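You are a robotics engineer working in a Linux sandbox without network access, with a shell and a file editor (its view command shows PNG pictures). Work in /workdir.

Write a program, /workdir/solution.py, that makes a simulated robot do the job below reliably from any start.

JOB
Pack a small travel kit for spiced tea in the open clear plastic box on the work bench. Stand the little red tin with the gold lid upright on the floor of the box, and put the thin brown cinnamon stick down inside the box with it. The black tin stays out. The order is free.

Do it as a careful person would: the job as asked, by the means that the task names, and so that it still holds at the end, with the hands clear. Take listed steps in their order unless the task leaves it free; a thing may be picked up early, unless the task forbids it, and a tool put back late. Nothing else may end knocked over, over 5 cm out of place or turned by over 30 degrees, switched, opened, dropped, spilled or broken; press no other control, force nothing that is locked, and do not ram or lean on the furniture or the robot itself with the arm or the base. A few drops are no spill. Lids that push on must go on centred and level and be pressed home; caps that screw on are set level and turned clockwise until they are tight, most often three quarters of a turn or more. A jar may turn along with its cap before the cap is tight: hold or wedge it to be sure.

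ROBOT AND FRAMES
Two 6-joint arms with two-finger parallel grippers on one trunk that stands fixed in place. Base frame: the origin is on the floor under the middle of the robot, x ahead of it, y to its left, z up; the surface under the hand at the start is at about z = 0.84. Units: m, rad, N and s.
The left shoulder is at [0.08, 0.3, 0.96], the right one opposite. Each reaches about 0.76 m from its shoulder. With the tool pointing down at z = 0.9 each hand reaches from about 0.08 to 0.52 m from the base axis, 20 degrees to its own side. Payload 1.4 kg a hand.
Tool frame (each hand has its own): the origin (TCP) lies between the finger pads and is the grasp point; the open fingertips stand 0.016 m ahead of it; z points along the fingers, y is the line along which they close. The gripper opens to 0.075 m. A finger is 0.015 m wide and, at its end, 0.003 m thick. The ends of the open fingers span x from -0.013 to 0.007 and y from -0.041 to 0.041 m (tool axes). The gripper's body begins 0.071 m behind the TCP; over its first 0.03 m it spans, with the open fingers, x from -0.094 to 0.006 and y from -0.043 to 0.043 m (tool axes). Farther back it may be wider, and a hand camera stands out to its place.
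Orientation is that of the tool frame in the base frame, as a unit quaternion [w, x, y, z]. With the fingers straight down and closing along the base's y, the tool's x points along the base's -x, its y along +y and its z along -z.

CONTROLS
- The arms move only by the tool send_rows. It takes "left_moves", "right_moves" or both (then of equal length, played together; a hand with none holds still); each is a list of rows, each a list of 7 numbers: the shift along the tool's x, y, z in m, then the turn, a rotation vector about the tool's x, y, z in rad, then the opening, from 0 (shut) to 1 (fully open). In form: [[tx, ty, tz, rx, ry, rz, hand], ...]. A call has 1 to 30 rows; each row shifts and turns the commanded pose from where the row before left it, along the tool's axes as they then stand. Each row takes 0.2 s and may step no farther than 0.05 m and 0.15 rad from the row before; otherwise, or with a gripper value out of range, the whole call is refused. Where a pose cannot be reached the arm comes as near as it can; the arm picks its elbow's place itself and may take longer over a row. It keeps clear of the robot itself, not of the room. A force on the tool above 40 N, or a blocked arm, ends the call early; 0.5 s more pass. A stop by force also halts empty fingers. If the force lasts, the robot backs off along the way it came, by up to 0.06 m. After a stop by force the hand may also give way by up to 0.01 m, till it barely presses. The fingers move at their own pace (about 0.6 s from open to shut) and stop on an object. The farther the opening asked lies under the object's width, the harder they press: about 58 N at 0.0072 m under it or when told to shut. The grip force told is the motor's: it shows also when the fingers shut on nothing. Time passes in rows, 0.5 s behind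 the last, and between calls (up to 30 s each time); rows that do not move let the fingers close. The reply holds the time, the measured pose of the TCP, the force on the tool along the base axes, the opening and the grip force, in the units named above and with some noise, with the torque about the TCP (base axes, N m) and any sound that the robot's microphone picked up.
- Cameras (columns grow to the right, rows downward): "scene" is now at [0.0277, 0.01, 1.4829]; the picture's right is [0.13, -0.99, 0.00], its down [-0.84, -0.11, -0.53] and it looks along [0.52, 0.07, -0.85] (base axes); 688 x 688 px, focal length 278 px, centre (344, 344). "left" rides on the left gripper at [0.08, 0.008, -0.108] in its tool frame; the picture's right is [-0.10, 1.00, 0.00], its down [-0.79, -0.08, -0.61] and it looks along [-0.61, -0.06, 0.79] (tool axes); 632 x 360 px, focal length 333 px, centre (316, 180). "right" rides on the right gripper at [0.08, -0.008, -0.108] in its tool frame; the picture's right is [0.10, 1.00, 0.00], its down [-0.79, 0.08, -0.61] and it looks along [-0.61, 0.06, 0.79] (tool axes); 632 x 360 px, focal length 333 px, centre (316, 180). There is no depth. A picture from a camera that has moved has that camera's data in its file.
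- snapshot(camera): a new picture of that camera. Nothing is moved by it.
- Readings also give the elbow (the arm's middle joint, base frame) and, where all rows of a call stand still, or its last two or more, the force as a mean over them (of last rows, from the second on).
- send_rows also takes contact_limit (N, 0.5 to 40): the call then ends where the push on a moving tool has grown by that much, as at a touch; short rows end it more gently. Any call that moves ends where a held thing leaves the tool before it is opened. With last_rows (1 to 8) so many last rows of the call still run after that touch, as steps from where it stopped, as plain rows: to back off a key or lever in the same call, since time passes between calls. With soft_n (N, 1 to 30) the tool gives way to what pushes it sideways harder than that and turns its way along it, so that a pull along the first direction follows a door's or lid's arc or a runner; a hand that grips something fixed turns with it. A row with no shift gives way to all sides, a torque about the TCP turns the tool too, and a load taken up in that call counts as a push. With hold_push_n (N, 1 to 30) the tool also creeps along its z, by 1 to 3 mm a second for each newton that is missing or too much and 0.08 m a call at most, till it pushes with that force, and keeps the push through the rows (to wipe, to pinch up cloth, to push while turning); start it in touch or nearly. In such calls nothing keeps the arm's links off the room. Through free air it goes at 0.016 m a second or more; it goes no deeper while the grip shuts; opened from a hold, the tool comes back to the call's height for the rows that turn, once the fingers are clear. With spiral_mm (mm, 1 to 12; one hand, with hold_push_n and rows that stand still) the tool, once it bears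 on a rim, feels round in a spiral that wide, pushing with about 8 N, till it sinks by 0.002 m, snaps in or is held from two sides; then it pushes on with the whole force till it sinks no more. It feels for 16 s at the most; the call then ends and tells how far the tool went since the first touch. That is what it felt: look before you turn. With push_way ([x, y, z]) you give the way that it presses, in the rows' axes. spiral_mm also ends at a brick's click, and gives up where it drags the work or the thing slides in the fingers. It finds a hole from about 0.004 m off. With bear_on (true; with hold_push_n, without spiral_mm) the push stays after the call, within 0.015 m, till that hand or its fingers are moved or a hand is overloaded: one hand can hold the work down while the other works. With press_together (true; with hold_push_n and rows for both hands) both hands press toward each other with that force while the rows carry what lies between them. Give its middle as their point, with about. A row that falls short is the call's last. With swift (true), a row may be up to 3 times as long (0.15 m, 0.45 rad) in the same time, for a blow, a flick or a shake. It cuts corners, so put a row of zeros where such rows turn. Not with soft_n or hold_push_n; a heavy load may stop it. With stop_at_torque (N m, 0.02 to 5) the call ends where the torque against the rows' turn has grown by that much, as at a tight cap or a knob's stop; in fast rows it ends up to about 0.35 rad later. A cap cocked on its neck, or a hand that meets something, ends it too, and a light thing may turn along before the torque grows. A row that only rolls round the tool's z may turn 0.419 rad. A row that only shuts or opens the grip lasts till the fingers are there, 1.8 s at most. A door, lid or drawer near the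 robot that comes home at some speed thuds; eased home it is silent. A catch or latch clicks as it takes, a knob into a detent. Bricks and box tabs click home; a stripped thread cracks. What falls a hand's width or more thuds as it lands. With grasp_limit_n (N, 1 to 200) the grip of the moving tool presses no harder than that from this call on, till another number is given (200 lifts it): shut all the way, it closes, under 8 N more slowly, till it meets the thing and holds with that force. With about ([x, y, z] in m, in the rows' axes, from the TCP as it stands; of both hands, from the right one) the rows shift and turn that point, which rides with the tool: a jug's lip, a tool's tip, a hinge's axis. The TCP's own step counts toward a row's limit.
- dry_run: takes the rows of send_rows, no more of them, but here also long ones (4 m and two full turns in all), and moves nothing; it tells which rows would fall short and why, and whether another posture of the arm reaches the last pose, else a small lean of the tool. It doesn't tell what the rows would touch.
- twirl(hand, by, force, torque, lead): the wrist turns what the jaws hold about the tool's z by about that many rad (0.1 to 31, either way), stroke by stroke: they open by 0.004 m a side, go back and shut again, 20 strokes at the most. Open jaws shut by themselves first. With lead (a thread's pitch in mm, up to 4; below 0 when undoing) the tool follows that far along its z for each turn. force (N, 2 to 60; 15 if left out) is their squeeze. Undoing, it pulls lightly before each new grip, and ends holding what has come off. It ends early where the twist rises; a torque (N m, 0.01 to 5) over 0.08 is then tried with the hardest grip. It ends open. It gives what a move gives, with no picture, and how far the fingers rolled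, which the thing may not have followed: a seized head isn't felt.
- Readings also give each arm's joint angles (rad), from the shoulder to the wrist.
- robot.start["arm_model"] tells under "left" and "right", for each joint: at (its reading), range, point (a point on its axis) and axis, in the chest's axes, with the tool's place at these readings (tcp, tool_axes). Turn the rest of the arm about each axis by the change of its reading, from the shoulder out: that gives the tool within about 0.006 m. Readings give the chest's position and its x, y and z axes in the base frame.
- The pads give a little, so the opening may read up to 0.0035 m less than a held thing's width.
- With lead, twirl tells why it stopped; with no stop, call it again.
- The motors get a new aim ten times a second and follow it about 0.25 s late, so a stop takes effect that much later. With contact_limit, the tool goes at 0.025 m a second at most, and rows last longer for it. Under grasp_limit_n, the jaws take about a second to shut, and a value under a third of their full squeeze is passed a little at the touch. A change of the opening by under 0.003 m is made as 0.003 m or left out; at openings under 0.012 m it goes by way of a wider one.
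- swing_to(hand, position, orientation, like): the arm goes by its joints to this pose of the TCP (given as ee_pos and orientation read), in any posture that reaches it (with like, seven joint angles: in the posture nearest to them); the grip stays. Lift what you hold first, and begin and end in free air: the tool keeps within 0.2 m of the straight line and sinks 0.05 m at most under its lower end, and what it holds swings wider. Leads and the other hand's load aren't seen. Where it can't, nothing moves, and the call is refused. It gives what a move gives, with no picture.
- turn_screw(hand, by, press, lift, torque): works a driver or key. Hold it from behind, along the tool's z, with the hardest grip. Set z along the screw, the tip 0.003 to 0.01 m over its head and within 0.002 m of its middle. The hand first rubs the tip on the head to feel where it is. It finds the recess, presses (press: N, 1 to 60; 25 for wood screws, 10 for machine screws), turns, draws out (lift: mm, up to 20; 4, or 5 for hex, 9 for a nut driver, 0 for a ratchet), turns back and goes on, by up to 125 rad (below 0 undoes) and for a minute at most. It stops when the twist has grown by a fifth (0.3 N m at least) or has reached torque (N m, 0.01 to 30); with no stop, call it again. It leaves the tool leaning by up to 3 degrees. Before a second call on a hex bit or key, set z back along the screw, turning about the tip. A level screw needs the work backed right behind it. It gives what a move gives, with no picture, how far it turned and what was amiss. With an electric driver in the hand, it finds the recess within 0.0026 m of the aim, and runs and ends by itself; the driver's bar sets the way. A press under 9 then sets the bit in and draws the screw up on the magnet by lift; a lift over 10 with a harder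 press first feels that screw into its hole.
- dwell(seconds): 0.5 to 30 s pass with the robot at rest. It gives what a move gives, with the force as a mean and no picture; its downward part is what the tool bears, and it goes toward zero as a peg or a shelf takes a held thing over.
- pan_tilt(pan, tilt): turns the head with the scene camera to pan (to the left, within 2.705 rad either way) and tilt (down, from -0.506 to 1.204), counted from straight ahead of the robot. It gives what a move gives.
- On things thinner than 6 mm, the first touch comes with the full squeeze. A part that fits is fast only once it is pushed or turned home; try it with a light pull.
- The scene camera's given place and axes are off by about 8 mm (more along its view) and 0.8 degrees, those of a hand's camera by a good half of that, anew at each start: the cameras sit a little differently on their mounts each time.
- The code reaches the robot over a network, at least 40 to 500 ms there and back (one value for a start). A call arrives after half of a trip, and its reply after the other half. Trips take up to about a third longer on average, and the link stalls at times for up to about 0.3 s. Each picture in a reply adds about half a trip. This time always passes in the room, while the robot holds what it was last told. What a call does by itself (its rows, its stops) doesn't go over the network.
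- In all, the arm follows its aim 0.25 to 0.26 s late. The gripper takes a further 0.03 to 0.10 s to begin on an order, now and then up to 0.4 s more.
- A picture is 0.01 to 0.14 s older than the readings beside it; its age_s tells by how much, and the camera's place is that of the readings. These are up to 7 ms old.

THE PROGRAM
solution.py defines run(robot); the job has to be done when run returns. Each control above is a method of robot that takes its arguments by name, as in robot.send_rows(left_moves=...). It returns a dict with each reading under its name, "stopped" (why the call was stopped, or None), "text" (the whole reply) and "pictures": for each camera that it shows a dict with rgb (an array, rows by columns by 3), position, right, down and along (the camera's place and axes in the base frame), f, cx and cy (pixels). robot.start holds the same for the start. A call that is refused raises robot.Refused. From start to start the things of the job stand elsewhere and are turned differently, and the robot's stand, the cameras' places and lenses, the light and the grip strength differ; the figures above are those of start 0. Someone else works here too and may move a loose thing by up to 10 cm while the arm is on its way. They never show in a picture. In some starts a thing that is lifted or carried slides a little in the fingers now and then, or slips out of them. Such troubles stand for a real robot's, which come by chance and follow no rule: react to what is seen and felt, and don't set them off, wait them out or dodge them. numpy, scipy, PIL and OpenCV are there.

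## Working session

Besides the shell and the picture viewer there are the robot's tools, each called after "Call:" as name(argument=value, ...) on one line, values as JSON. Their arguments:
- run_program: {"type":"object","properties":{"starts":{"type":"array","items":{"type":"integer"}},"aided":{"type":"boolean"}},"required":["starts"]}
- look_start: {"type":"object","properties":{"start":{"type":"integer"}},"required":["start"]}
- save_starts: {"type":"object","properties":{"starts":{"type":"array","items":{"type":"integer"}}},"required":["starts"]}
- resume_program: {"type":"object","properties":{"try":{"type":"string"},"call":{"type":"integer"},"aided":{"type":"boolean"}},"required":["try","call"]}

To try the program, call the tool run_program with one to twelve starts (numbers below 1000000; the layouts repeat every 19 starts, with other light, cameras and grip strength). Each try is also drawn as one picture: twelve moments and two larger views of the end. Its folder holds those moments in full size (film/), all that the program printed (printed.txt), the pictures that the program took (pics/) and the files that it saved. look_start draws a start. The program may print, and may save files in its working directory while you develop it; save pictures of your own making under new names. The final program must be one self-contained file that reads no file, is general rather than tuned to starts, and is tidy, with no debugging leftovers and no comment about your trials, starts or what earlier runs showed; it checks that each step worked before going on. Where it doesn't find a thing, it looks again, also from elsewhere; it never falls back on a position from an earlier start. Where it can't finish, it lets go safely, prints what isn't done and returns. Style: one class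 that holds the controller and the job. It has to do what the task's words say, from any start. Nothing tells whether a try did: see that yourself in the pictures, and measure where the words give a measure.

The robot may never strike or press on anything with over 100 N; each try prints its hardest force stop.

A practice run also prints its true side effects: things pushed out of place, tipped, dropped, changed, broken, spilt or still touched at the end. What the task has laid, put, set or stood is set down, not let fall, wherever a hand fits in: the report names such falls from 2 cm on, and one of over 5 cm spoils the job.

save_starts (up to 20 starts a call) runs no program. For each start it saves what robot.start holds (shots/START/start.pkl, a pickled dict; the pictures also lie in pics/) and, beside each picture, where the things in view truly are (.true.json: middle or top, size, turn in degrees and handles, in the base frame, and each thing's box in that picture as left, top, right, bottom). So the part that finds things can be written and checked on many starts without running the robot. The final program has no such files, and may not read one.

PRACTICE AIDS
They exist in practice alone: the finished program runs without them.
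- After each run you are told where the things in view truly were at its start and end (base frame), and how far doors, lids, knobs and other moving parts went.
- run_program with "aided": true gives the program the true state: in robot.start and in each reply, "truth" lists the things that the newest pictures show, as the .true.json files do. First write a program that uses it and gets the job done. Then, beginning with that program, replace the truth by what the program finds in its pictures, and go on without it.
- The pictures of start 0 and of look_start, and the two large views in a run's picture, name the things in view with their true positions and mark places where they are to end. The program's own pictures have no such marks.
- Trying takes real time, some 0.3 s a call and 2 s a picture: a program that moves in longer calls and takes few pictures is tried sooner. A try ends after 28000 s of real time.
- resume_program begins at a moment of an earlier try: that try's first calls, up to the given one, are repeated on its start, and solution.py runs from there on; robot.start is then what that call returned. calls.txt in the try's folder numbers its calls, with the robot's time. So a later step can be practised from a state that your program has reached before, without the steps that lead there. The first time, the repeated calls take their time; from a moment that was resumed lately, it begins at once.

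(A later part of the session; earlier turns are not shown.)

```bash
cd /workdir && cat part1.py
```

```text
"""Packs the red tin and the cinnamon stick into the clear box.

Things are found by fitting their outlines to the pictures: coarsely with the head camera, then
relative to the fingers with the hand cameras. Lengths are in m, angles in rad.
"""
import itertools

import cv2
import numpy as np
from scipy.spatial.transform import Rotation

BENCH = 0.84
RIM, FLOOR = 0.061, 0.004
TIN_H, TIN_R, LID_H, LID_R = 0.045, 0.0225, 0.011, 0.0255
STICK_L, STICK_R = 0.07, 0.0055
OPEN = 0.075
CARRY = BENCH + 0.135                                   # tool height at which a load clears the box
GRIP = dict(tin=(0.04, 0.055), stick=(0.006, 0.015))    # openings that mean the thing is held
APPROACH = dict(tin=0.07, stick=0.04)                   # openings with which a thing is approached
UP = np.array([0.0, 0.0, 1.0])
HANDS = ("left", "right")

# Colour contrasts, as weights on log R, G and B.
DARK = np.array([-1, -1, -1]) / 3
RED = np.array([1, -1, 0])
WARM = np.array([1, 0, -1])
HAZE = np.array([-1, -0.2, 0.8])
ANY = np.zeros(3)


# ---------------------------------------------------------------- geometry

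def turn(vector):
    return Rotation.from_rotvec(vector).as_matrix()


def spin(axis, angle):
    return turn(np.multiply.outer(angle, np.eye(3)[axis]))


def tool(yaw, tilt, side=0.0):
    """Tool axes with the fingers tilted from straight down towards yaw, and leant sideways."""
    return spin(2, yaw) @ spin(0, side) @ spin(1, np.pi - tilt)


def rad(*degrees):
    return np.radians(degrees)


def grid(*axes):
    """Every combination of the values, one per row."""
    return np.stack(np.meshgrid(*axes), -1).reshape(-1, len(axes))


def span(half, step):
    n = int(round(half / step))
    return np.arange(-n, n + 1) * step


def line(a, b, n):
    return np.linspace(a, b, n + 1)


def arc(radius, z, first, last, n):
    a = np.radians(line(first, last, n))
    return np.c_[radius * np.cos(a), radius * np.sin(a), z + 0 * a]


def rounded(a, b, r, z, n):
    """A closed rectangle of half sides a and b with corners of radius r."""
    a, b = a - r, b - r
    half = np.vstack([line([a + r, -b, z], [a + r, b, z], 2 * n)[:-1], arc(r, z, 0, 90, n + 1)[:-1] + [a, b, 0],
                      line([a, b + r, z], [-a, b + r, z], 4 * n)[:-1], arc(r, z, 90, 180, n + 1)[:-1] + [-a, b, 0]])
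    return np.vstack([half, half * [-1, -1, 1], half[:1]])


def apart(a, b):
    return np.linalg.norm(a[:2] - b[:2])


# ---------------------------------------------------------------- outlines

def edge(points, colour, band=0.0):
    """Samples along an edge that is walked with the inside on the left as the camera sees it.

    Each row holds the place, the direction, the inside's colour contrast and, where the edge is a
    narrow band and not a step, its half width.
    """
    along = np.diff(points, axis=0)
    return np.c_[points[:-1] + along / 2, along / np.linalg.norm(along, axis=1)[:, None],
                 np.tile([*colour, band], (len(along), 1))]


def tin_outline():
    """An upright tin of either colour, seen from its -x side."""
    body, top, lid = [0, -1.5, -0.5], TIN_H - 0.0007, LID_R - 0.0005
    sides = [edge(line([-0.003, s * TIN_R, 0.018], [-0.003, s * TIN_R, 0], 5)[::s], body) for s in (1, -1)]
    return np.vstack(sides + [edge(arc(TIN_R, 0, 100, 260, 12), body),
                              edge(arc(lid, TIN_H - LID_H, 120, 240, 10), [0.5, 2, 0]),
                              edge(arc(lid, top, 130, 230, 8), [-5, 4.5, 0.5]),
                              edge(arc(lid - 0.0005, top, -90, 90, 14), ANY)])


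def stick_outline():
    half, brown = STICK_L / 2, 5 * RED + DARK
    cap = arc(STICK_R, half, -60, 60, 4)[:, ::-1]
    side = line([half, 0.0058, 0], [-half, 0.0058, 0], 10)
    return np.vstack([edge(points * s, brown) for s in (1, -1) for points in (side, cap)])


def box_outline():
    return np.vstack([edge(rounded(0.078, 0.042, 0.019, RIM - 0.0015, 4), 22 * HAZE, 0.003),
                      edge(rounded(0.0808, 0.0448, 0.021, RIM - 0.0015, 2), 14 * HAZE),
                      edge(rounded(0.071, 0.035, 0.014, 0.002, 2), 14 * HAZE)])


def finger_corners(width):
    """One finger's silhouette in the tool frame, from its back round the tip to its front."""
    return np.array([[6.5, 16.7, -32.5], [6.5, 7.5, -10.9], [6.5, 2.6, 15.5], [6.5, 0, 15.5], [-3.9, 0, 15.5],
                     [-13.5, 0, 5.5], [-34.5, 0, -26.5]]) / 1000 + [0, width / 2, 0]


def finger_outline(width):
    corners = finger_corners(width)
    points = np.vstack([line(a, b, n)[:-1] for a, b, n in zip(corners, corners[1:], (8, 10, 2, 3, 4, 12))])
    return np.vstack([edge((points * [1, s, 1])[::s], 1.5 * DARK) for s in (1, -1)])


OUTLINE = dict(tin=tin_outline(), stick=stick_outline(), box=box_outline())
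TIN_BODY = np.vstack([arc(TIN_R, z, 140, 220, 6) for z in (0.008, 0.014)])
TIN_SKIRT = arc(LID_R, TIN_H - LID_H / 2, 130, 230, 10)
STICK_CORE = line([-0.03, 0, 0], [0.03, 0, 0], 12)
SHAPE = dict(tin=np.vstack([arc(TIN_R, 0, 0, 340, 17), arc(LID_R, TIN_H - LID_H, 0, 340, 17),
                            arc(LID_R, TIN_H, 0, 340, 17)]),
             stick=grid(span(STICK_L / 2, STICK_L / 6), [-STICK_R, STICK_R], [-0.004, 0.004]))
REACHES = (0.006, 0.005, 0.004, 0.003, 0.002)


# ---------------------------------------------------------------- vision
# A thing's state is 7 numbers: its place, its yaw, and the turn by which the camera's pose is off,
# taken about the view's pivot.

def make_view(picture, eye, axes, pivot):
    colour = np.log(cv2.GaussianBlur(picture["rgb"].astype(np.float32), (0, 0), 0.7) + 8)
    return dict(colour=colour, hidden=np.zeros(colour.shape[:2], np.float32), eye=eye, axes=axes, pivot=pivot,
                f=picture["f"], centre=np.array([picture["cx"], picture["cy"]]) - 0.5)


def camera_pose(picture):
    return np.array(picture["position"]), np.array([picture[k] for k in ("right", "down", "along")])


def project(view, points):
    """Pixels of the points, and the pixels per metre there."""
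    seen = (points - view["eye"]) @ view["axes"].T
    scale = view["f"] / np.maximum(seen[..., 2:], 0.02)
    return seen[..., :2] * scale + view["centre"], scale


def sample(image, pixels):
    flat = np.float32(pixels).reshape(-1, 2)
    rows = np.pad(flat, ((0, -len(flat) % 1024), (0, 0))).reshape(-1, 1024, 2)
    values = cv2.remap(image, rows, None, cv2.INTER_LINEAR, borderValue=(np.nan,) * 3)
    return values.reshape(-1, *image.shape[2:])[:len(flat)].reshape(*pixels.shape[:-1], *image.shape[2:])


def placed(view, points, state):
    points = points @ np.swapaxes(spin(2, state[..., 3]), -1, -2) + state[..., None, :3]
    return (points - view["pivot"]) @ turn(state[..., 4:]) + view["pivot"]


def hide(view, points):
    hull = cv2.convexHull(np.int32(project(view, points)[0]))
    cv2.fillConvexPoly(view["hidden"], hull, 1.0)
    cv2.polylines(view["hidden"], [hull], True, 1.0, 10)


def median_colour(view, points):
    pixels = project(view, points)[0]
    colours = sample(view["colour"], pixels)[sample(view["hidden"], pixels) < 0.5]
    return np.median(colours, 0) if len(colours) else np.zeros(3)


def tint(view, points, state):
    """How the colour at a thing's points differs from the bench's."""
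    return median_colour(view, placed(view, points, state)) - view["wood"]


def contrast(view, outline, state, offsets, width):
    """How well the picture shows each sample of the outline, shifted outward by each offset."""
    pixels, scale = project(view, placed(view, outline[:, :3], state))
    along = project(view, placed(view, outline[:, :3] + 1e-3 * outline[:, 3:6], state))[0] - pixels
    normal = along[..., ::-1] * [-1, 1] / (np.linalg.norm(along, axis=-1, keepdims=True) + 1e-9)
    colour, band = np.float32(outline[:, 6:9]), outline[:, 9:]

    def tap(shift):
        return sample(view["colour"], pixels[..., None, :] + normal[..., None, :] * (scale * offsets + shift)[..., None])

    side = np.maximum(scale * width, 1.2) + scale * band
    inner, outer = tap(-side), tap(side)
    change = np.where(band[:, None] > 0, tap(0) - (inner + outer) / 2, inner - outer) if band.any() else inner - outer
    value = np.where(colour.any(1)[:, None], np.einsum("...koc,kc->...ko", change, colour),
                     4 * np.linalg.norm(change, axis=-1) - 0.3)
    if np.allclose(np.cross(colour, HAZE), 0, atol=1e-4):
        # Clear plastic leaves the bench behind it about as bright as it is.
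        bright = np.clip(2.5 + 3 * (np.minimum(inner, outer)[..., 1] - view["wood"][1]), 0, 1)
        value = 3 * np.tanh(value / 3) * bright * np.exp(-((inner - outer) @ DARK / 0.25) ** 2)
    value[~(sample(view["hidden"], pixels) < 0.5)] = np.nan
    return value, pixels, normal, scale


def support(view, outline, state, width=0.0015):
    """The share of the outline in view that the picture bears out."""
    value = np.clip(contrast(view, outline, state, np.zeros(1), width)[0][..., 0], -1, 1)
    return np.nansum(value, -1) / np.maximum(np.isfinite(value).sum(-1), 0.5 * len(outline))


def fit(view, outline, state, prior, doubt, reaches):
    """Pulls the outline onto the edges within each reach in turn, held to the prior by its covariance.

    Returns the state and its covariance.
    """
    stiffness = np.linalg.inv(doubt)
    for reach in reaches:
        offsets = np.linspace(-reach, reach, 25)
        value, pixels, normal, scale = contrast(view, outline, state, offsets, max(0.001, reach / 5))
        value = np.nan_to_num(value).clip(0)
        best = (np.sqrt(value) * (1 - 0.4 * (offsets / reach) ** 2)).argmax(1)
        trust = value[np.arange(len(best)), best].clip(0, 1)
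        target = pixels + normal * scale * offsets[best, None]
        noise = np.maximum(scale[:, 0] * max(reach / 4, 0.0007), 0.5)
        for _ in range(4):
            nudged = state + np.vstack([np.zeros(7), 1e-5 * np.eye(7)])
            miss = ((project(view, placed(view, outline[:, :3], nudged))[0] - target) * normal).sum(-1) / noise
            slope = (miss[1:] - miss[0]) / 1e-5
            weighted = slope * trust / (1 + miss[0] ** 2)
            doubt = np.linalg.inv(weighted @ slope.T + stiffness)
            state = state - doubt @ (weighted @ miss[0] + stiffness @ (state - prior))
    return state, doubt


def spread(*deviations):
    return np.diag(np.maximum(deviations, 1e-4) ** 2)


def facing(view, kind, states):
    """Turns a tin's or the stick's outline so that its -x side is the near one."""
    away = np.arctan2(*(states[:, :2] - view["eye"][:2]).T[::-1])
    if kind == "tin":
        states[:, 3] = away
    elif kind == "stick":
        states[:, 3] += np.pi * (np.cos(states[:, 3] - away) < 0)
    return states


def peaks(view, outline, states, width, count=1):
    """The best supported states, no two of them alike."""
    score = np.concatenate([support(view, outline, part, width)
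                            for part in np.array_split(states, len(states) // 2000 + 1)])
    found = []
    while len(found) < count and score.max() > -2:
        found.append(states[score.argmax()])
        score[np.linalg.norm((states - found[-1]) * [1, 1, 1, 0.03, 0.3, 0.3, 0.3], axis=1) < 0.015] = -2
    return found


def search(view, kind, guess, extent, swing, height, tilt, count):
    """Fits within extent (x, y) and swing (yaw) of the guess: support, state and covariance, best first.

    height and tilt are the deviations to be expected of the camera's pose.
    """
    outline = OUTLINE[kind]
    step = 0.01 if kind == "box" else 0.006
    yaws = [0] if kind == "tin" else span(swing, 0.2)
    tilts = span(2 * tilt, 0.04) if kind == "box" else [0]
    coarse = guess + grid(span(extent[0], step), span(extent[1], step), 0, yaws, tilts, tilts, 0)
    fine = grid(span(step, step / 3), span(step, step / 3), 0, [0] if kind == "tin" else span(0.15, 0.05), 0, 0, 0)
    doubt = spread(0.02, 0.02, height, 0 if kind == "tin" else 0.3, tilt, tilt, 0)
    found = []
    for state in peaks(view, outline[outline[:, 9] == 0][::2], facing(view, kind, coarse), 0.7 * step, count):
        state = peaks(view, outline, facing(view, kind, state + fine), 0.002)[0]
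        prior = np.r_[state[:2], guess[2], state[3], guess[4:]]
        state, left = fit(view, outline, state, prior, doubt, REACHES)
        found.append((float(support(view, outline, state)), state, left))
    return sorted(found, key=lambda item: -item[0])


def scan(view, kind):
    """Places on the bench that look like this kind of thing: score, state and redness."""
    guess = np.r_[0.52, 0, BENCH + STICK_R * (kind == "stick"), np.zeros(4)]
    ring = arc(0.11 if kind == "box" else 0.055, 0, 0, 345, 23)
    found = []
    for score, state, _ in search(view, kind, guess, (0.21, 0.62), np.pi / 2, 0.002, 0, 24):
        score += np.clip(tint(view, ring, state)[1] + 0.25, -1, 0)
        score -= 3 * max(state[0] - 0.63, abs(state[1]) - 0.55, 0)
        if kind == "tin":
            score += np.clip(tint(view, TIN_SKIRT, state) @ WARM, -1, 0.2)
        found.append((score, state, redness(view, kind, state)))
    return found


def redness(view, kind, state):
    return tint(view, TIN_BODY if kind == "tin" else STICK_CORE, state) @ RED


# ---------------------------------------------------------------- clearances

def hand_points(width):
    """Points on the fingers, and on the gripper's body and camera, in the tool frame."""
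    rise = np.array([0, 0.01, 0.02, 0.028, 0.036, 0.045, 0.053, 0.06, 0.08])
    front = np.interp(rise, [0, 0.01, 0.034, 0.045, 0.055, 0.06], [-0.004, -0.013, -0.038, -0.053, -0.073, -0.094])
    thick = np.interp(rise, [0, 0.027, 0.035, 0.08], [0.002, 0.007, 0.010, 0.030])
    fingers = [(0.007 + k * (f - 0.007), s * (width / 2 + t), 0.016 - h)
               for h, f, t in zip(rise, front, thick) for k in (0, 0.5, 1) for s in (-1, 1)]
    body = [(x, y, -0.075) for x in (-0.094, -0.045, 0.006) for y in (-0.055, 0, 0.055)]
    camera = [(x, y, z) for x, z in ((0.075, -0.09), (0.1, -0.11), (0.04, -0.1)) for y in (-0.02, 0.02)]
    return np.array(fingers), np.array(body + camera)


def corner_gap(across, above):
    return np.hypot(np.maximum(across, 0), np.maximum(above, 0)) + np.minimum(np.maximum(across, above), 0)


def local(state, points):
    return (points - state[:3]) @ spin(2, state[3])


def aligned(things, name, state):
    """Where the things lie if they all move along with the named one to this state."""
    old = things[name]
    angle = 0.0 if name == "tin" else (state[3] - old[3] + np.pi / 2) % np.pi - np.pi / 2
    return {key: np.r_[state[:3] + spin(2, angle) @ (other[:3] - old[:3]), other[3] + angle, 0, 0, 0]
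            for key, other in things.items()}


def box_gap(box, points, inside):
    """How far points that are meant to be inside (or outside) the box keep from its walls."""
    points = local(box, points)
    beyond = np.abs(points[..., :2]) - [0.0565, 0.0205]
    out = corner_gap(beyond[..., 0], beyond[..., 1]) - 0.012 - 0.007 * np.clip(points[..., 2] / RIM, 0, 1)
    return corner_gap(-out if inside else out - 0.006, points[..., 2] - RIM)


def thing_gap(name, state, points):
    points = local(state, points)
    if name == "stick":
        return corner_gap(np.abs(points[..., 0]) - STICK_L / 2, np.hypot(points[..., 1], points[..., 2]) - STICK_R)
    return corner_gap(np.hypot(points[..., 0], points[..., 1]) - LID_R, points[..., 2] - TIN_H)


def in_box(box, state):
    return box_gap(box, np.r_[state[:2], box[2] + RIM - 0.001], True) > 0


def clearance(things, kind, p, R, width, inside):
    """The least gap between the hand, at each pose, and all but the thing that it handles."""
    fingers, body = (p[:, None] + points @ np.swapaxes(R, 1, 2) for points in hand_points(width))
    gaps = [box_gap(things["box"], fingers, inside), box_gap(things["box"], body, False), body[..., 2] - BENCH]
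    gaps += [thing_gap(name, state, part) for name, state in things.items() if name not in (kind, "box")
             for part in (fingers, body)]
    return np.concatenate(gaps, 1).min(1)
```

```bash
cd /workdir && cat part2.py && cat devtail.py && cat mk.sh
```

```text
# ---------------------------------------------------------------- the robot and its job

class Packer:
    """Does the job. A step that fails raises RuntimeError, and the job goes on from a fresh look."""

    NAMES = dict(tin="red tin", stick="cinnamon stick", box="box")

    def __init__(self, robot):
        self.robot, self.reading = robot, robot.start
        self.chain = {hand: self.read_chain(hand) for hand in HANDS}
        self.mount = {hand: self.calibrate(hand) for hand in HANDS}
        self.aim = {hand: self.pose(hand) for hand in HANDS}
        self.opening = {hand: 1.0 for hand in HANDS}
        self.things = {}     # states of "tin", "black", "stick" and "box" in the base frame
        self.packed = {}     # states of the box and of what a hand camera saw in it
        self.rejected = []   # kinds and states that a hand camera did not bear out
        self.load = None     # what a hand holds, and how

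    # ------------------------------------------------------------ kinematics

    def read_chain(self, hand):
        start, joints = self.robot.start, [0, 1, 3, 4, 5, 6]
        model = {key: np.array(value) for key, value in start["arm_model"][hand].items()}
        chest, axes = np.array(start["chest position"]), np.array(start["chest axes"])
        return dict(at=model["at"][joints], range=model["range"][joints], axis=model["axis"][joints] @ axes,
                    point=model["point"][joints] @ axes + chest, tcp=model["tcp"] @ axes + chest,
                    R=Rotation.from_matrix((model["tool_axes"] @ axes).T).as_matrix())

    def pose(self, hand):
        return (np.array(self.reading[hand + "_ee_pos"]),
                Rotation.from_quat(np.roll(self.reading[hand + "_orientation"], -1)).as_matrix())

    def width(self, hand):
        return self.reading[hand + "_gripper_width"]

    def forward(self, hand, joints):
        chain = self.chain[hand]
        p, R = chain["tcp"], chain["R"]
        for axis, point, angle in list(zip(chain["axis"], chain["point"], joints - chain["at"]))[::-1]:
            p, R = turn(axis * angle) @ (p - point) + point, turn(axis * angle) @ R
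        return p, R

    def inverse(self, hand, p, R):
        """Joint angles for the poses, and the room that each leaves to the arm's limits."""
        chain = self.chain[hand]
        sign = np.sign(chain["axis"][0][2])
        wrist = p + R @ [-0.044, 0, -0.1663] - [*chain["point"][0][:2], chain["point"][1][2]]
        azimuth = np.arctan2(wrist[..., 1], wrist[..., 0])
        rest = spin(2, -azimuth) @ R
        pitch = np.arctan2(-rest[..., 2, 2], rest[..., 0, 2])
        rest = spin(1, -pitch) @ rest
        yaw, roll = np.arcsin(np.clip(rest[..., 1, 2], -1, 1)), np.arctan2(-rest[..., 2, 1], -rest[..., 2, 0])
        out = np.hypot(wrist[..., 0], wrist[..., 1]) - 0.02 - 0.074 * np.cos(pitch)
        up = wrist[..., 2] + 0.074 * np.sin(pitch)
        upper, fore = 0.264, np.hypot(0.245, 0.06)
        stretch = (out ** 2 + up ** 2 - upper ** 2 - fore ** 2) / (2 * upper * fore)
        bend = np.arccos(np.clip(stretch, -1, 1))
        shoulder = np.arctan2(out, up) - np.arctan2(fore * np.sin(bend), upper + fore * np.cos(bend))
        elbow = bend + np.arctan2(0.06, 0.245)
        joints = np.stack([sign * azimuth, shoulder, elbow, pitch - shoulder - elbow + np.pi / 2,
                           np.pi / 2 - sign * yaw, -sign * roll], -1)
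        room = np.minimum(joints - chain["range"][:, 0], chain["range"][:, 1] - joints).min(-1)
        return joints, np.minimum(room, 2 * (0.97 - stretch))

    def room(self, hand, p, R):
        return self.inverse(hand, p, R)[1]

    def lean(self, hand, p, R, angles):
        """R with the fingers leant away from the shoulder by each angle, which lengthens the reach."""
        axis = np.cross(p - self.chain[hand]["point"][0], UP)
        return turn(np.outer(angles, axis / np.linalg.norm(axis))) @ R

    def reachable(self, hand, p, R):
        """The pose, leant no more than it takes to reach it."""
        choices = self.lean(hand, p, R, rad(*range(0, 50, 2)))
        return p, choices[np.minimum(self.room(hand, p, choices), 0.06).argmax()]

    # ------------------------------------------------------------ motion

    def send(self, hand, poses, **options):
        """Moves through the poses in straight rows."""
        (p0, R0), rows, passed = self.aim[hand], [], []
        for p, R in poses:
            twist = Rotation.from_matrix(R0.T @ R).as_rotvec()
            n = int(max(np.linalg.norm(p - p0) / 0.03, np.linalg.norm(twist) / 0.12)) + 1
            for i in range(n):
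                shift = (p - p0) / n @ (R0 @ turn(twist * i / n))
                rows.append([*shift.tolist(), *(twist / n).tolist(), self.opening[hand]])
                passed.append((p0 + (p - p0) * (i + 1) / n, R0 @ turn(twist * (i + 1) / n)))
            p0, R0 = p, R
        for i in range(0, len(rows), 30):
            self.reading = self.robot.send_rows(**{hand + "_moves": rows[i:i + 30]}, **options)
            self.aim[hand] = passed[i:i + 30][-1]
            if self.reading["stopped"]:
                self.aim[hand] = self.pose(hand)
                raise RuntimeError(f"the {hand} arm was stopped: {self.reading['stopped']}")

    def settle(self, hand, p, R, weights=(1, 1, 0.1), tolerance=0.0012):
        """Goes to the pose and works off the soft joints' lag."""
        self.send(hand, [(p, R)] * 3)
        for _ in range(6):
            miss = (p - self.pose(hand)[0]) * weights
            if np.linalg.norm(miss) < tolerance:
                break
            self.send(hand, [(self.aim[hand][0] + np.clip(0.7 * miss, -0.004, 0.004), R)] * 2)

    def travel(self, hand, p, R):
        """A long move through free air, straight in the joints but never lower than its ends."""
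        first, last = self.inverse(hand, *self.aim[hand])[0], self.inverse(hand, p, R)[0]
        n = int(np.abs((last - first) * [2, 2, 2, 1, 1, 1]).max() / 0.12) + 2
        poses = [self.forward(hand, first + (last - first) * (1 - np.cos(np.pi * i / n)) / 2) for i in range(1, n)]
        lowest = min(self.aim[hand][0][2], p[2])
        self.send(hand, [(np.r_[at[:2], max(at[2], lowest)], axes) for at, axes in poses] + [(p, R)] * 3)

    def rise(self, hand, height=CARRY):
        p, R = self.aim[hand]
        if p[2] < height - 0.005:
            steps = np.linspace(p[2], height, int((height - p[2]) / 0.028) + 2)[1:]
            self.send(hand, [self.reachable(hand, np.r_[p[:2], z], R) for z in steps])

    def park(self, hand):
        """Takes the hand back to the robot's side, out of the head camera's way."""
        shoulder = self.chain[hand]["point"][0]
        azimuth = np.sign(shoulder[1])
        p = np.r_[shoulder[:2] + 0.25 * np.array([np.cos(azimuth), np.sin(azimuth)]), BENCH + 0.17]
        if np.linalg.norm(self.aim[hand][0] - p) > 0.001:
            self.rise(hand)
            self.travel(hand, p, tool(azimuth, 0.35))

    def grip(self, hand, width, **options):
        self.opening[hand] = float(np.clip(width / OPEN, 0, 1))
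        self.send(hand, [self.aim[hand]], **options)

    def touch_down(self, hand, p, R):
        """Lowers the tool over p in small steps till it rests on something; returns how far above p."""
        heights = [self.pose(hand)[0][2]]
        while heights[-1] > p[2] - 0.015 and len(heights) < 50:
            drift = np.clip(0.4 * (p - self.pose(hand)[0])[:2], -0.001, 0.001)
            self.send(hand, [(self.aim[hand][0] + [*drift, -0.003], R)])
            heights.append(self.pose(hand)[0][2])
            steps = 3 if heights[-1] < p[2] + 0.005 else 5
            stalled = len(heights) > steps and heights[-1 - steps] - heights[-1] < 0.0008 * steps
            if stalled and heights[-1] - self.aim[hand][0][2] > 0.011:
                self.send(hand, [(self.aim[hand][0] + 0.0015 * steps * UP, R)])
                break
        return heights[-1] - p[2]

    # ------------------------------------------------------------ looking

    def calibrate(self, hand):
        """The hand camera's place and axes in the tool frame, corrected by where it sees the fingers."""
        picture = self.robot.start["pictures"][hand]
        (p, R), (eye, axes) = self.pose(hand), camera_pose(picture)
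        view = make_view(picture, (eye - p) @ R, axes @ R, np.zeros(3))
        outline, shifts = finger_outline(self.width(hand)), span(0.015, 0.003)
        state = peaks(view, outline[::2], grid(shifts, shifts, shifts, 0, 0, 0, 0), 0.003)[0]
        state = fit(view, outline, state, np.zeros(7), spread(0.005, 0.005, 0.005, 0, 0.008, 0.008, 0.008),
                    (0.004, 0.002, 0.0012))[0]
        if support(view, outline, state) < 0.5:
            state = np.zeros(7)
        return turn(state[4:]) @ view["eye"] - state[:3], view["axes"] @ turn(state[4:]).T

    def picture(self, camera):
        return self.robot.snapshot(camera=camera)["pictures"][camera]

    def hand_view(self, hand, picture, p, R, mask_load=True):
        eye, axes = self.mount[hand]
        view = make_view(picture, p + R @ eye, axes @ R.T, p)
        view["wood"] = np.percentile(view["colour"][:130].reshape(-1, 3), 60, axis=0)
        corners = finger_corners(self.width(hand))
        root = np.array([[0.0065, 0.035, -0.06], [-0.09, 0, -0.06]]) + [0, self.width(hand) / 2, 0]
        for part, side in itertools.product((corners[1:], np.vstack([corners[[0, 1, -1]], root])), (1, -1)):
            hide(view, p + (part * [1, side, 1]) @ R.T)
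        if self.load and mask_load:
            hide(view, p + (SHAPE[self.load["kind"]] @ self.load["R"].T + self.load["at"]) @ R.T)
        return view

    def look(self, hand):
        """A view from the hand's camera; it also notes how a held thing sits now."""
        picture = self.picture(hand)
        if self.load:
            self.check_load(hand, picture)
        return self.hand_view(hand, picture, *self.pose(hand))

    def check_load(self, hand, picture):
        kind, R = self.load["kind"], self.load["R"].T
        if not GRIP[kind][0] < self.width(hand) < GRIP[kind][1]:
            raise RuntimeError(f"the {self.NAMES[kind]} is not between the fingers")
        p = -R @ self.load["at"]
        view, outline = self.hand_view(hand, picture, p, R, mask_load=False), OUTLINE[kind]
        slides = grid(span(0.024, 0.003), 0, span(0.012, 0.003), 0, 0, span(0.42, 0.07), 0)
        doubt = spread(0.005, 0.001, 0.003, 0.03 * (kind == "stick"), 0.03, 0.08, 0)
        fits = [fit(view, outline, state, state, doubt, REACHES[2:])[0]
                for state in [np.zeros(7)] + peaks(view, outline, slides, 0.002, 3)]
        scores = [support(view, outline, state) - 0.05 * (i > 0) for i, state in enumerate(fits)]
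        if max(scores) > 0.4:
            state = fits[int(np.argmax(scores))]
            back = R.T @ turn(state[4:]).T
            self.load.update(R=back @ spin(2, state[3]), at=back @ (state[:3] - p))

    def survey(self, *wanted):
        """Finds the things with the head camera, from further angles while a wanted one is missing."""
        for hand in HANDS:
            self.park(hand)
        seen = {kind: [] for kind in OUTLINE}
        for pan, tilt in ((0, 0.95), (0.4, 0.85), (-0.4, 0.85), (0, 0.65), (0, 1.15)):
            self.robot.pan_tilt(pan=pan, tilt=tilt)
            picture = self.picture("scene")
            eye, axes = camera_pose(picture)
            view = make_view(picture, eye, axes, eye)
            view["wood"] = median_colour(view, grid(np.arange(0.42, 0.6, 0.01), span(0.4, 0.01), BENCH))
            for kind in seen:
                seen[kind] += scan(view, kind)
            self.things = self.identify(seen)
            if all(name in self.things for name in ("box", "black", *wanted)):
                break
        if "box" not in self.things:
            raise RuntimeError("the box is not to be seen")

    def identify(self, seen):
        """Names the likeliest of the places that the head camera found."""
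        ranked = {}
        for kind, least in (("box", 0.3), ("stick", 0.7), ("tin", 0.6)):
            ranked[kind] = []
            scored = [(score - 0.15 * self.rejections(kind, state), state, red) for score, state, red in seen[kind]]
            for score, state, red in sorted(scored, key=lambda item: -item[0]):
                if score > least and all(apart(state, other) > 0.04 for other, _ in ranked[kind]):
                    ranked[kind].append((state, red))
        if not ranked["box"]:
            return {}
        box = ranked["box"][0][0]
        things = aligned(self.packed, "box", box) if self.packed else dict(box=box)
        known = set(things) | ({self.load["kind"]} if self.load else set())
        if ranked["stick"] and "stick" not in known:
            things["stick"] = ranked["stick"][0][0]
        if "tin" in known:
            tins = dict(zip(["black"], (state for state, _ in ranked["tin"] if not in_box(box, state))))
        else:
            pair = sorted(ranked["tin"][:2], key=lambda item: self.rejections("red", item[0]) - item[1])
            tins = dict(zip(["tin", "black"], (state for state, _ in pair)))
        return {**things, **tins}

    def rejections(self, kind, state):
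        return sum(name == kind and apart(state, other) < 0.03 for name, other in self.rejected)

    def viewpoint(self, hand, kind, R):
        """A pose near the axes R from which the hand's camera has the thing in full view."""
        state = self.things[kind]
        if kind == "box":
            points = np.vstack([rounded(a, b, 0.02, z, 2) for a, b, z in ((0.08, 0.045, RIM), (0.1, 0.065, RIM),
                                                                          (0.07, 0.035, 0))])
        else:
            points = np.vstack([arc(0.05, 0, 0, 340, 17), SHAPE[kind]])
        points = points @ spin(2, state[3]).T + state[:3]
        centre = points.mean(0)
        choices = grid(span(0.06, 0.015), span(0.1, 0.025), np.arange(0.08, 0.2, 0.02), rad(-8, 0, 8, 16, 24))
        axes = self.lean(hand, centre, R, choices[:, 3])
        p = centre - np.einsum("nij,nj->ni", axes, choices[:, :3])
        view = self.hand_view(hand, self.robot.start["pictures"][hand], np.zeros(3), np.eye(3))
        shown = (sample(view["hidden"], project(view, (points - p[:, None]) @ axes)[0]) < 0.5).mean(1)
        beyond = np.maximum(p[:, 0] - centre[0], 0) + np.maximum(np.abs(p[:, 1]) - max(abs(centre[1]), 0.4), 0)
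        score = (shown - 2 * np.linalg.norm(p - centre, axis=1) - 0.3 * np.abs(choices[:, 3]) - 3 * beyond
                 + 20 * np.minimum(self.room(hand, p, axes) - 0.06, 0)
                 + 50 * np.minimum(p[:, 2] - (CARRY if self.load else CARRY - 0.02), 0))
        return p[score.argmax()], axes[score.argmax()]

    def sight(self, hand, kind, R):
        """Takes the hand's camera to a thing; returns the view, the thing's state and its covariance."""
        self.rise(hand, CARRY - 0.02)
        self.travel(hand, *self.viewpoint(hand, kind, R))
        view, guess = self.look(hand), self.things[kind]
        score, state, doubt = search(view, kind, np.r_[guess[:4], 0, 0, 0], (0.04, 0.04), 0.3, 0.003, 0.04, 12)[0]
        if score < dict(box=0.4, tin=0.55, stick=0.8)[kind] or apart(state, guess) > 0.05:
            self.rejected.append((kind, guess))
            raise LookupError(f"the {self.NAMES[kind]} is not where it was seen")
        if kind == "tin" and redness(view, kind, state) < 0.25:
            self.rejected.append(("red", guess))
            raise LookupError("this tin is not the red one")
        return view, state, doubt

    def track(self, hand, kind, state, doubt):
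        """Refines a thing's state from close by; returns it with its covariance."""
        view, outline = self.look(hand), OUTLINE[kind]
        prior = facing(view, kind, state[None].copy())[0]
        doubt = doubt + spread(0.003, 0.003, 0.002, 0.015 * (kind != "tin"), 0.01, 0.01, 0)
        start = prior if kind == "box" else peaks(
            view, outline, prior + grid(span(0.012, 0.002), span(0.012, 0.002), 0, 0, 0, 0, 0), 0.002)[0]
        state, doubt = fit(view, outline, start, prior, doubt, REACHES)
        value = contrast(view, outline, state, np.zeros(1), 0.0015)[0]
        value = value[np.isfinite(value)].clip(-1, 1)
        if len(value) > len(outline) / 4 and value.mean() < dict(box=0.15, tin=0.5, stick=0.7)[kind]:
            raise LookupError(f"the {self.NAMES[kind]} has moved")
        return state, doubt

    def inspect(self, hand, R):
        """Looks into the box and notes what stands and lies in it."""
        view, box, _ = self.sight(hand, "box", R)
        self.packed = dict(box=box)
        for kind, least, red in (("tin", 0.5, 0.0), ("stick", 0.65, -0.05)):
            guess = box + np.r_[0, 0, FLOOR + STICK_R * (kind == "stick"), np.zeros(4)]
            for score, state, _ in search(view, kind, guess, (0.055, 0.055), np.pi / 2, 0.002, 0.005, 12):
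                shape = SHAPE[kind] @ spin(2, state[3]).T + state[:3]
                if score > least and box_gap(box, shape, True).min() > -0.008 and redness(view, kind, state) > red:
                    self.packed[kind] = state
                    break

    # ------------------------------------------------------------ planning

    @staticmethod
    def hold(kind, tilt):
        """The thing's axes and place in the frame of a tool that takes it at this tilt."""
        R = tool(0, tilt).T
        if kind == "tin":
            return dict(R=R, at=np.array([-0.0038, 0, 0.0036]) - R @ UP * (TIN_H - LID_H / 2))
        return dict(R=R, at=np.array([0.0007, 0, 0.0142]))

    @staticmethod
    def poses(frame, spots, hold):
        """Tool poses that have the thing at spots (x, y, z, yaw, sideways lean) in a state's frame."""
        R = spin(2, frame[3] + spots[..., 3]) @ spin(0, spots[..., 4]) @ hold["R"].T
        return frame[:3] + spots[..., :3] @ spin(2, frame[3]).T - R @ hold["at"], R

    def plan_pick(self, kind, hand, hold, things):
        state = things[kind]
        if kind == "tin":
            skew, yaw, side = grid(0, rad(*range(-180, 180, 10)), 0).T
        else:
            skew, yaw, side = grid(rad(0, -12, 12, -24, 24), rad(0, 180), rad(0, -6, 6, -12, 12)).T
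        spots = np.c_[np.zeros((len(yaw), 3)), yaw + skew, side]
        p, R = self.poses(state, spots, hold)
        gap = np.min([clearance(things, kind, p - back * R[:, :, 2], R, APPROACH[kind], False)
                      for back in (0, 0.03, 0.06)], 0)
        room = np.minimum(self.room(hand, p, R), self.room(hand, p - 0.04 * R[:, :, 2], R))
        out = state[:2] - self.chain[hand]["point"][0][:2]
        score = (100 * np.minimum(gap - 0.02, 0) - 10 * (gap < 0) + 4 * np.minimum(room - 0.2, 0) - 10 * (room < 0.02)
                 - 4 * np.abs(side) - 1.5 * np.abs(skew) + 0.1 * np.cos(state[3] + yaw - np.arctan2(out[1], out[0])))
        return score.max(), spots[score.argmax()]

    def plan_place(self, kind, hand, hold, things, ends):
        """The best spot in the box, towards one of the given ends (-1, 1) of its length."""
        box = things["box"]
        if kind == "tin":
            spots = grid(np.outer(ends, [0.03, 0.033, 0.036]), 0, FLOOR, rad(*range(-180, 180, 10)), 0)
        else:
            spots = grid(np.outer(ends, np.arange(0.024, 0.04, 0.002)), [-0.005, 0, 0.005], FLOOR + STICK_R,
                         np.add.outer(rad(0, 180), rad(*range(-36, 37, 9))), rad(0, -7, 7))
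        p, R = self.poses(box, spots, hold)
        load = p[:, None] + (SHAPE[kind] @ hold["R"].T + hold["at"]) @ np.swapaxes(R, 1, 2)
        gaps = [clearance(things, kind, p, R, dict(tin=0.055, stick=0.016)[kind], True),
                box_gap(box, load, True).min(1) + 0.001]
        gaps += [thing_gap(name, state, load).min(1) - 0.001 for name, state in things.items()
                 if name not in (kind, "box")]
        room = self.room(hand, p, R)
        score = (250 * np.minimum(np.min(gaps, 0) - 0.008, 0) + 4 * np.minimum(room - 0.2, 0) - 10 * (room < 0.02)
                 + 2 * np.minimum(self.room(hand, p + 0.06 * UP, R) - 0.05, 0) - 2 * np.abs(spots[:, 4]))
        if kind == "tin":
            score += 200 * (np.abs(spots[:, 0]) - 0.036)
        return score.max(), spots[score.argmax()]

    def plan_move(self, kind, things, ends):
        """The hand and tilt that suit both the picking and the placing best."""
        plans = []
        for hand, tilt in itertools.product(HANDS, rad(12, 17, 22, 27, 32, 37, 42)):
            hold = self.hold(kind, tilt)
            pick_score, pick = self.plan_pick(kind, hand, hold, things)
            place_score, place = self.plan_place(kind, hand, hold, things, ends)
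            plans.append(dict(score=pick_score + place_score - 1.5 * abs(tilt - 0.38), kind=kind, hand=hand,
                              hold=hold, pick=pick, place=place))
        return max(plans, key=lambda plan: plan["score"])

    def plan(self, kind):
        """The tin goes to that end of the box which leaves the better way in for the stick."""
        if kind == "stick" or "stick" in self.packed or "stick" not in self.things:
            return self.plan_move(kind, self.things, (-1, 1))
        box, plans = self.things["box"], []
        for end in (-1, 1):
            plan = self.plan_move("tin", self.things, [end])
            tin = np.r_[box[:3] + spin(2, box[3]) @ plan["place"][:3], np.zeros(4)]
            plans.append((plan["score"] + self.plan_move("stick", {**self.things, "tin": tin}, [-end])["score"], plan))
        return max(plans, key=lambda item: item[0])[1]

    # ------------------------------------------------------------ the job

    def pick(self, plan):
        kind, hand = plan["kind"], plan["hand"]

        def grasp(state):
            return self.reachable(hand, *self.poses(aligned(self.things, kind, state)[kind], plan["pick"], plan["hold"]))

        self.opening[hand] = 1.0
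        _, state, doubt = self.sight(hand, kind, grasp(self.things[kind])[1])
        p, R = grasp(state)
        self.settle(hand, *self.reachable(hand, p - 0.05 * R[:, 2], R), tolerance=0.003)
        state, doubt = self.track(hand, kind, state, doubt)
        p, R = grasp(state)
        self.grip(hand, APPROACH[kind])
        if kind == "tin":
            self.settle(hand, p, R, weights=(1, 1, 1))
            state, doubt = self.track(hand, kind, state, doubt)
            p, R = grasp(state)
            if np.linalg.norm(p - self.pose(hand)[0]) > 0.003:
                self.settle(hand, p, R, weights=(1, 1, 1))
        else:
            self.settle(hand, p + 0.012 * UP, R)
            state, doubt = self.track(hand, kind, state, doubt)
            p, R = grasp(state)
            if self.touch_down(hand, p, R) > 0.008:
                raise RuntimeError("the fingers did not get down to the stick")
        self.grip(hand, 0, grasp_limit_n=20)
        self.send(hand, [self.aim[hand]])
        self.load = dict(plan["hold"], kind=kind, hand=hand, origin=(p, R))
        self.look(hand)
        self.send(hand, [self.reachable(hand, p - 0.05 * R[:, 2], R)])
        self.rise(hand)

    def place(self, plan):
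        kind, hand, load = plan["kind"], plan["hand"], self.load
        ends = [np.sign(plan["place"][0])]
        R = self.poses(self.things["box"], plan["place"], load)[1]
        _, state, doubt = self.sight(hand, "box", R)
        things = aligned(self.things, "box", state)
        score, spot = self.plan_place(kind, hand, load, things, ends)
        p, R = self.poses(things["box"], spot, load)
        self.travel(hand, *self.reachable(hand, p + 0.08 * UP, R))
        self.settle(hand, *self.aim[hand], tolerance=0.003)
        state, doubt = self.track(hand, "box", state, doubt)
        things = aligned(self.things, "box", state)
        p, R = self.poses(things["box"], spot, load)
        self.settle(hand, *self.reachable(hand, p + 0.072 * UP, R))
        self.send(hand, [self.reachable(hand, p + height * UP, R) for height in (0.055, 0.035)])
        self.settle(hand, *self.reachable(hand, p + 0.014 * UP, R))
        if self.touch_down(hand, p, self.aim[hand][1]) > 0.015:
            raise RuntimeError(f"the {self.NAMES[kind]} did not get down to the box's floor")
        self.release(hand)
        self.inspect(hand, R)

    def release(self, hand):
        self.grip(hand, self.width(hand) + 0.008)
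        self.load = None
        self.rise(hand, CARRY - 0.02)

    def work(self):
        for _ in range(6):
            missing = [kind for kind in ("tin", "stick") if kind not in self.packed]
            if not missing:
                break
            try:
                self.survey(missing[0])
                plan = self.plan(missing[0])
                self.pick(plan)
                self.place(plan)
            except (RuntimeError, LookupError) as setback:
                print("Setback:", repr(setback))
                if self.load:
                    break
        for hand in HANDS:
            self.park(hand)
        print("packed", list(self.packed))


def run(robot):
    Packer(robot).work()


# ======================= DEV LOGGING (not part of the final program)
import pickle as _pk, copy as _cp, time as _tm, traceback as _tb
np.set_printoptions(precision=1, suppress=True, linewidth=200)
_K = {'rooibos tea caddy': 'tin', 'black tea caddy': 'black', 'food box': 'box', 'cinnamon stick': 'stick'}
class _Log:
    def __init__(s, robot):
        s.r = robot; s.start = robot.start; s.Refused = robot.Refused; s.f = open('log.txt', 'w'); s.log = []; s.T = {}; s.last = robot.start; s.stack = []; s.P = None
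        s.truth(robot.start)
    def w(s, *a): s.f.write(f"{s.last['time_s']:6.1f} " + '  ' * len(s.stack) + ' '.join(map(str, a)) + '\n'); s.f.flush()
    def truth(s, r):
        tr = r.get('truth')
        for t in (tr if isinstance(tr, list) else tr['things']) if tr else []:
            k = _K.get(t['name'])
            if k and 'centre' in t:
                c = np.array(t['centre'], float)
                if k != 'stick': c[2] = t['foot_top_z'][0]
                n = dict(at=c, yaw=np.radians(t['yaw'] + 90 * (k == 'stick')), tilt=t.get('tilt'))
                held = s.P is not None and s.P.load and s.P.load['kind'] == k
                if k in s.T and not held and np.linalg.norm(c - s.T[k]['at']) > 0.004: s.w('>> TRUTH', k, 'moved', (c - s.T[k]['at']) * 1e3, 'to', c * 1e3, 'tilt', n['tilt'])
                s.T[k] = n
    def __getattr__(s, name):
        def call(**kw):
            r = getattr(s.r, name)(**kw)
            if 'time_s' in r: s.last = r
            s.truth(r)
            if name == 'snapshot':
                P = s.P; s.log.append(dict(tag='/'.join(s.stack), cam=kw['camera'], pic=r['pictures'][kw['camera']], truth=_cp.deepcopy(s.T), load=_cp.deepcopy(P.load), things=_cp.deepcopy(P.things), packed=_cp.deepcopy(P.packed),
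                    reading={k: v for k, v in s.last.items() if k not in ('pictures', 'truth', 'arm_model')}, fits=[]))
            return r
        return call
def _err(L, k, x):
    T = L.T.get(k)
    if T is None: return f"{k} {x[:3]*1e3}"
    return f"{k} {(x[:3]-T['at'])*1e3}" + (f" {(np.degrees(x[3]-T['yaw'])+90)%180-90:.1f}°" if k in ('box', 'stick') else '') + (f" w{np.degrees(x[4:6])}" if abs(x[4]) > 2e-3 else '')
def run(robot):
    L = _Log(robot); P = Packer(L); L.P = P; g = globals(); _search = search; _print = print
    def search2(view, kind, *a, **k):
        r = _search(view, kind, *a, **k)
        if L.log and L.log[-1]['cam'] != 'scene':
            L.w(f"#{len(L.log)-1} search {r[0][0]:.2f} red {redness(view, kind, r[0][1]):.2f}", _err(L, kind, r[0][1])); L.log[-1]['fits'].append((kind, r[0][1]))
        return r
    g['search'] = search2
    g['print'] = lambda *a: (L.w('PRINT', *a), _print(*a))
    def wrap(name, after=None):
        f = getattr(P, name, None)
        if f is None: return
        def h(*a, **k):
            L.stack.append(name + ''.join('_' + x for x in a if isinstance(x, str) and x not in HANDS))
            try: r = f(*a, **k)
            finally: L.stack.pop()
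            if after: after(r, *a, **k)
            return r
        setattr(P, name, h)
    def plan_done(r, *a): L.w('plan', r['kind'], r['hand'], f"score {r['score']:.1f} tilt {np.degrees(np.arccos(-r['hold']['R'][2,2])):.0f}", 'pick', np.degrees(r['pick'][3:]), 'place', None if r.get('place') is None else (r['place'][:2] * 1e3, np.degrees(r['place'][3:])))
    def track_done(r, hand, kind, *a): L.log[-1]['fits'].append((kind, r[0])); L.w(f"#{len(L.log)-1} track", _err(L, kind, r[0]))
    def load_done(r, hand, *a):
        h = P.load; t = np.arctan2(h['R'][0, 2], -h['R'][2, 2]); n = P.hold(h['kind'], abs(t)); L.log[-1]['held'] = _cp.deepcopy(h)
        L.w(f"#{len(L.log)-1} load tilt {np.degrees(t):.1f} off", (h['at'] - n['at']) @ h['R'] * 1e3, 'w', P.width(hand))
    def rel(k):
        if k in L.T and 'box' in L.T: return f"true {(L.T[k]['at']-L.T['box']['at'])@spin(2,L.T['box']['yaw'])*1e3}"
    wrap('survey', lambda r, *a, **k: L.w('survey', ' | '.join(_err(L, k, x) for k, x in P.things.items())))
    wrap('plan', plan_done); wrap('sight'); wrap('track', track_done); wrap('check_load', load_done)
    wrap('touch_down', lambda r, hand, p, R: L.w(f'touch {r*1e3:.1f} xy', (P.pose(hand)[0] - p)[:2] * 1e3, 'F', P.reading[hand + '_force']))
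    wrap('inspect', lambda r, *a: L.w('inspect', [(k, local(P.packed['box'], x[:3]) * 1e3, rel(k)) for k, x in P.packed.items() if k != 'box']))
    for n in ('pick', 'place', 'release', 'set_aside', 'put_down'): wrap(n, lambda r, *a, n=n, **k: L.w(n, 'done'))
    try: P.work()
    except Exception: L.w(_tb.format_exc()); raise
    finally: _pk.dump(dict(start=robot.start, log=L.log), open('log.pkl', 'wb'))
cat part1.py part2.py > final.py; cat final.py devtail.py > solution.py; python -c "import ast;ast.parse(open('solution.py').read())"; wc -l final.py
```

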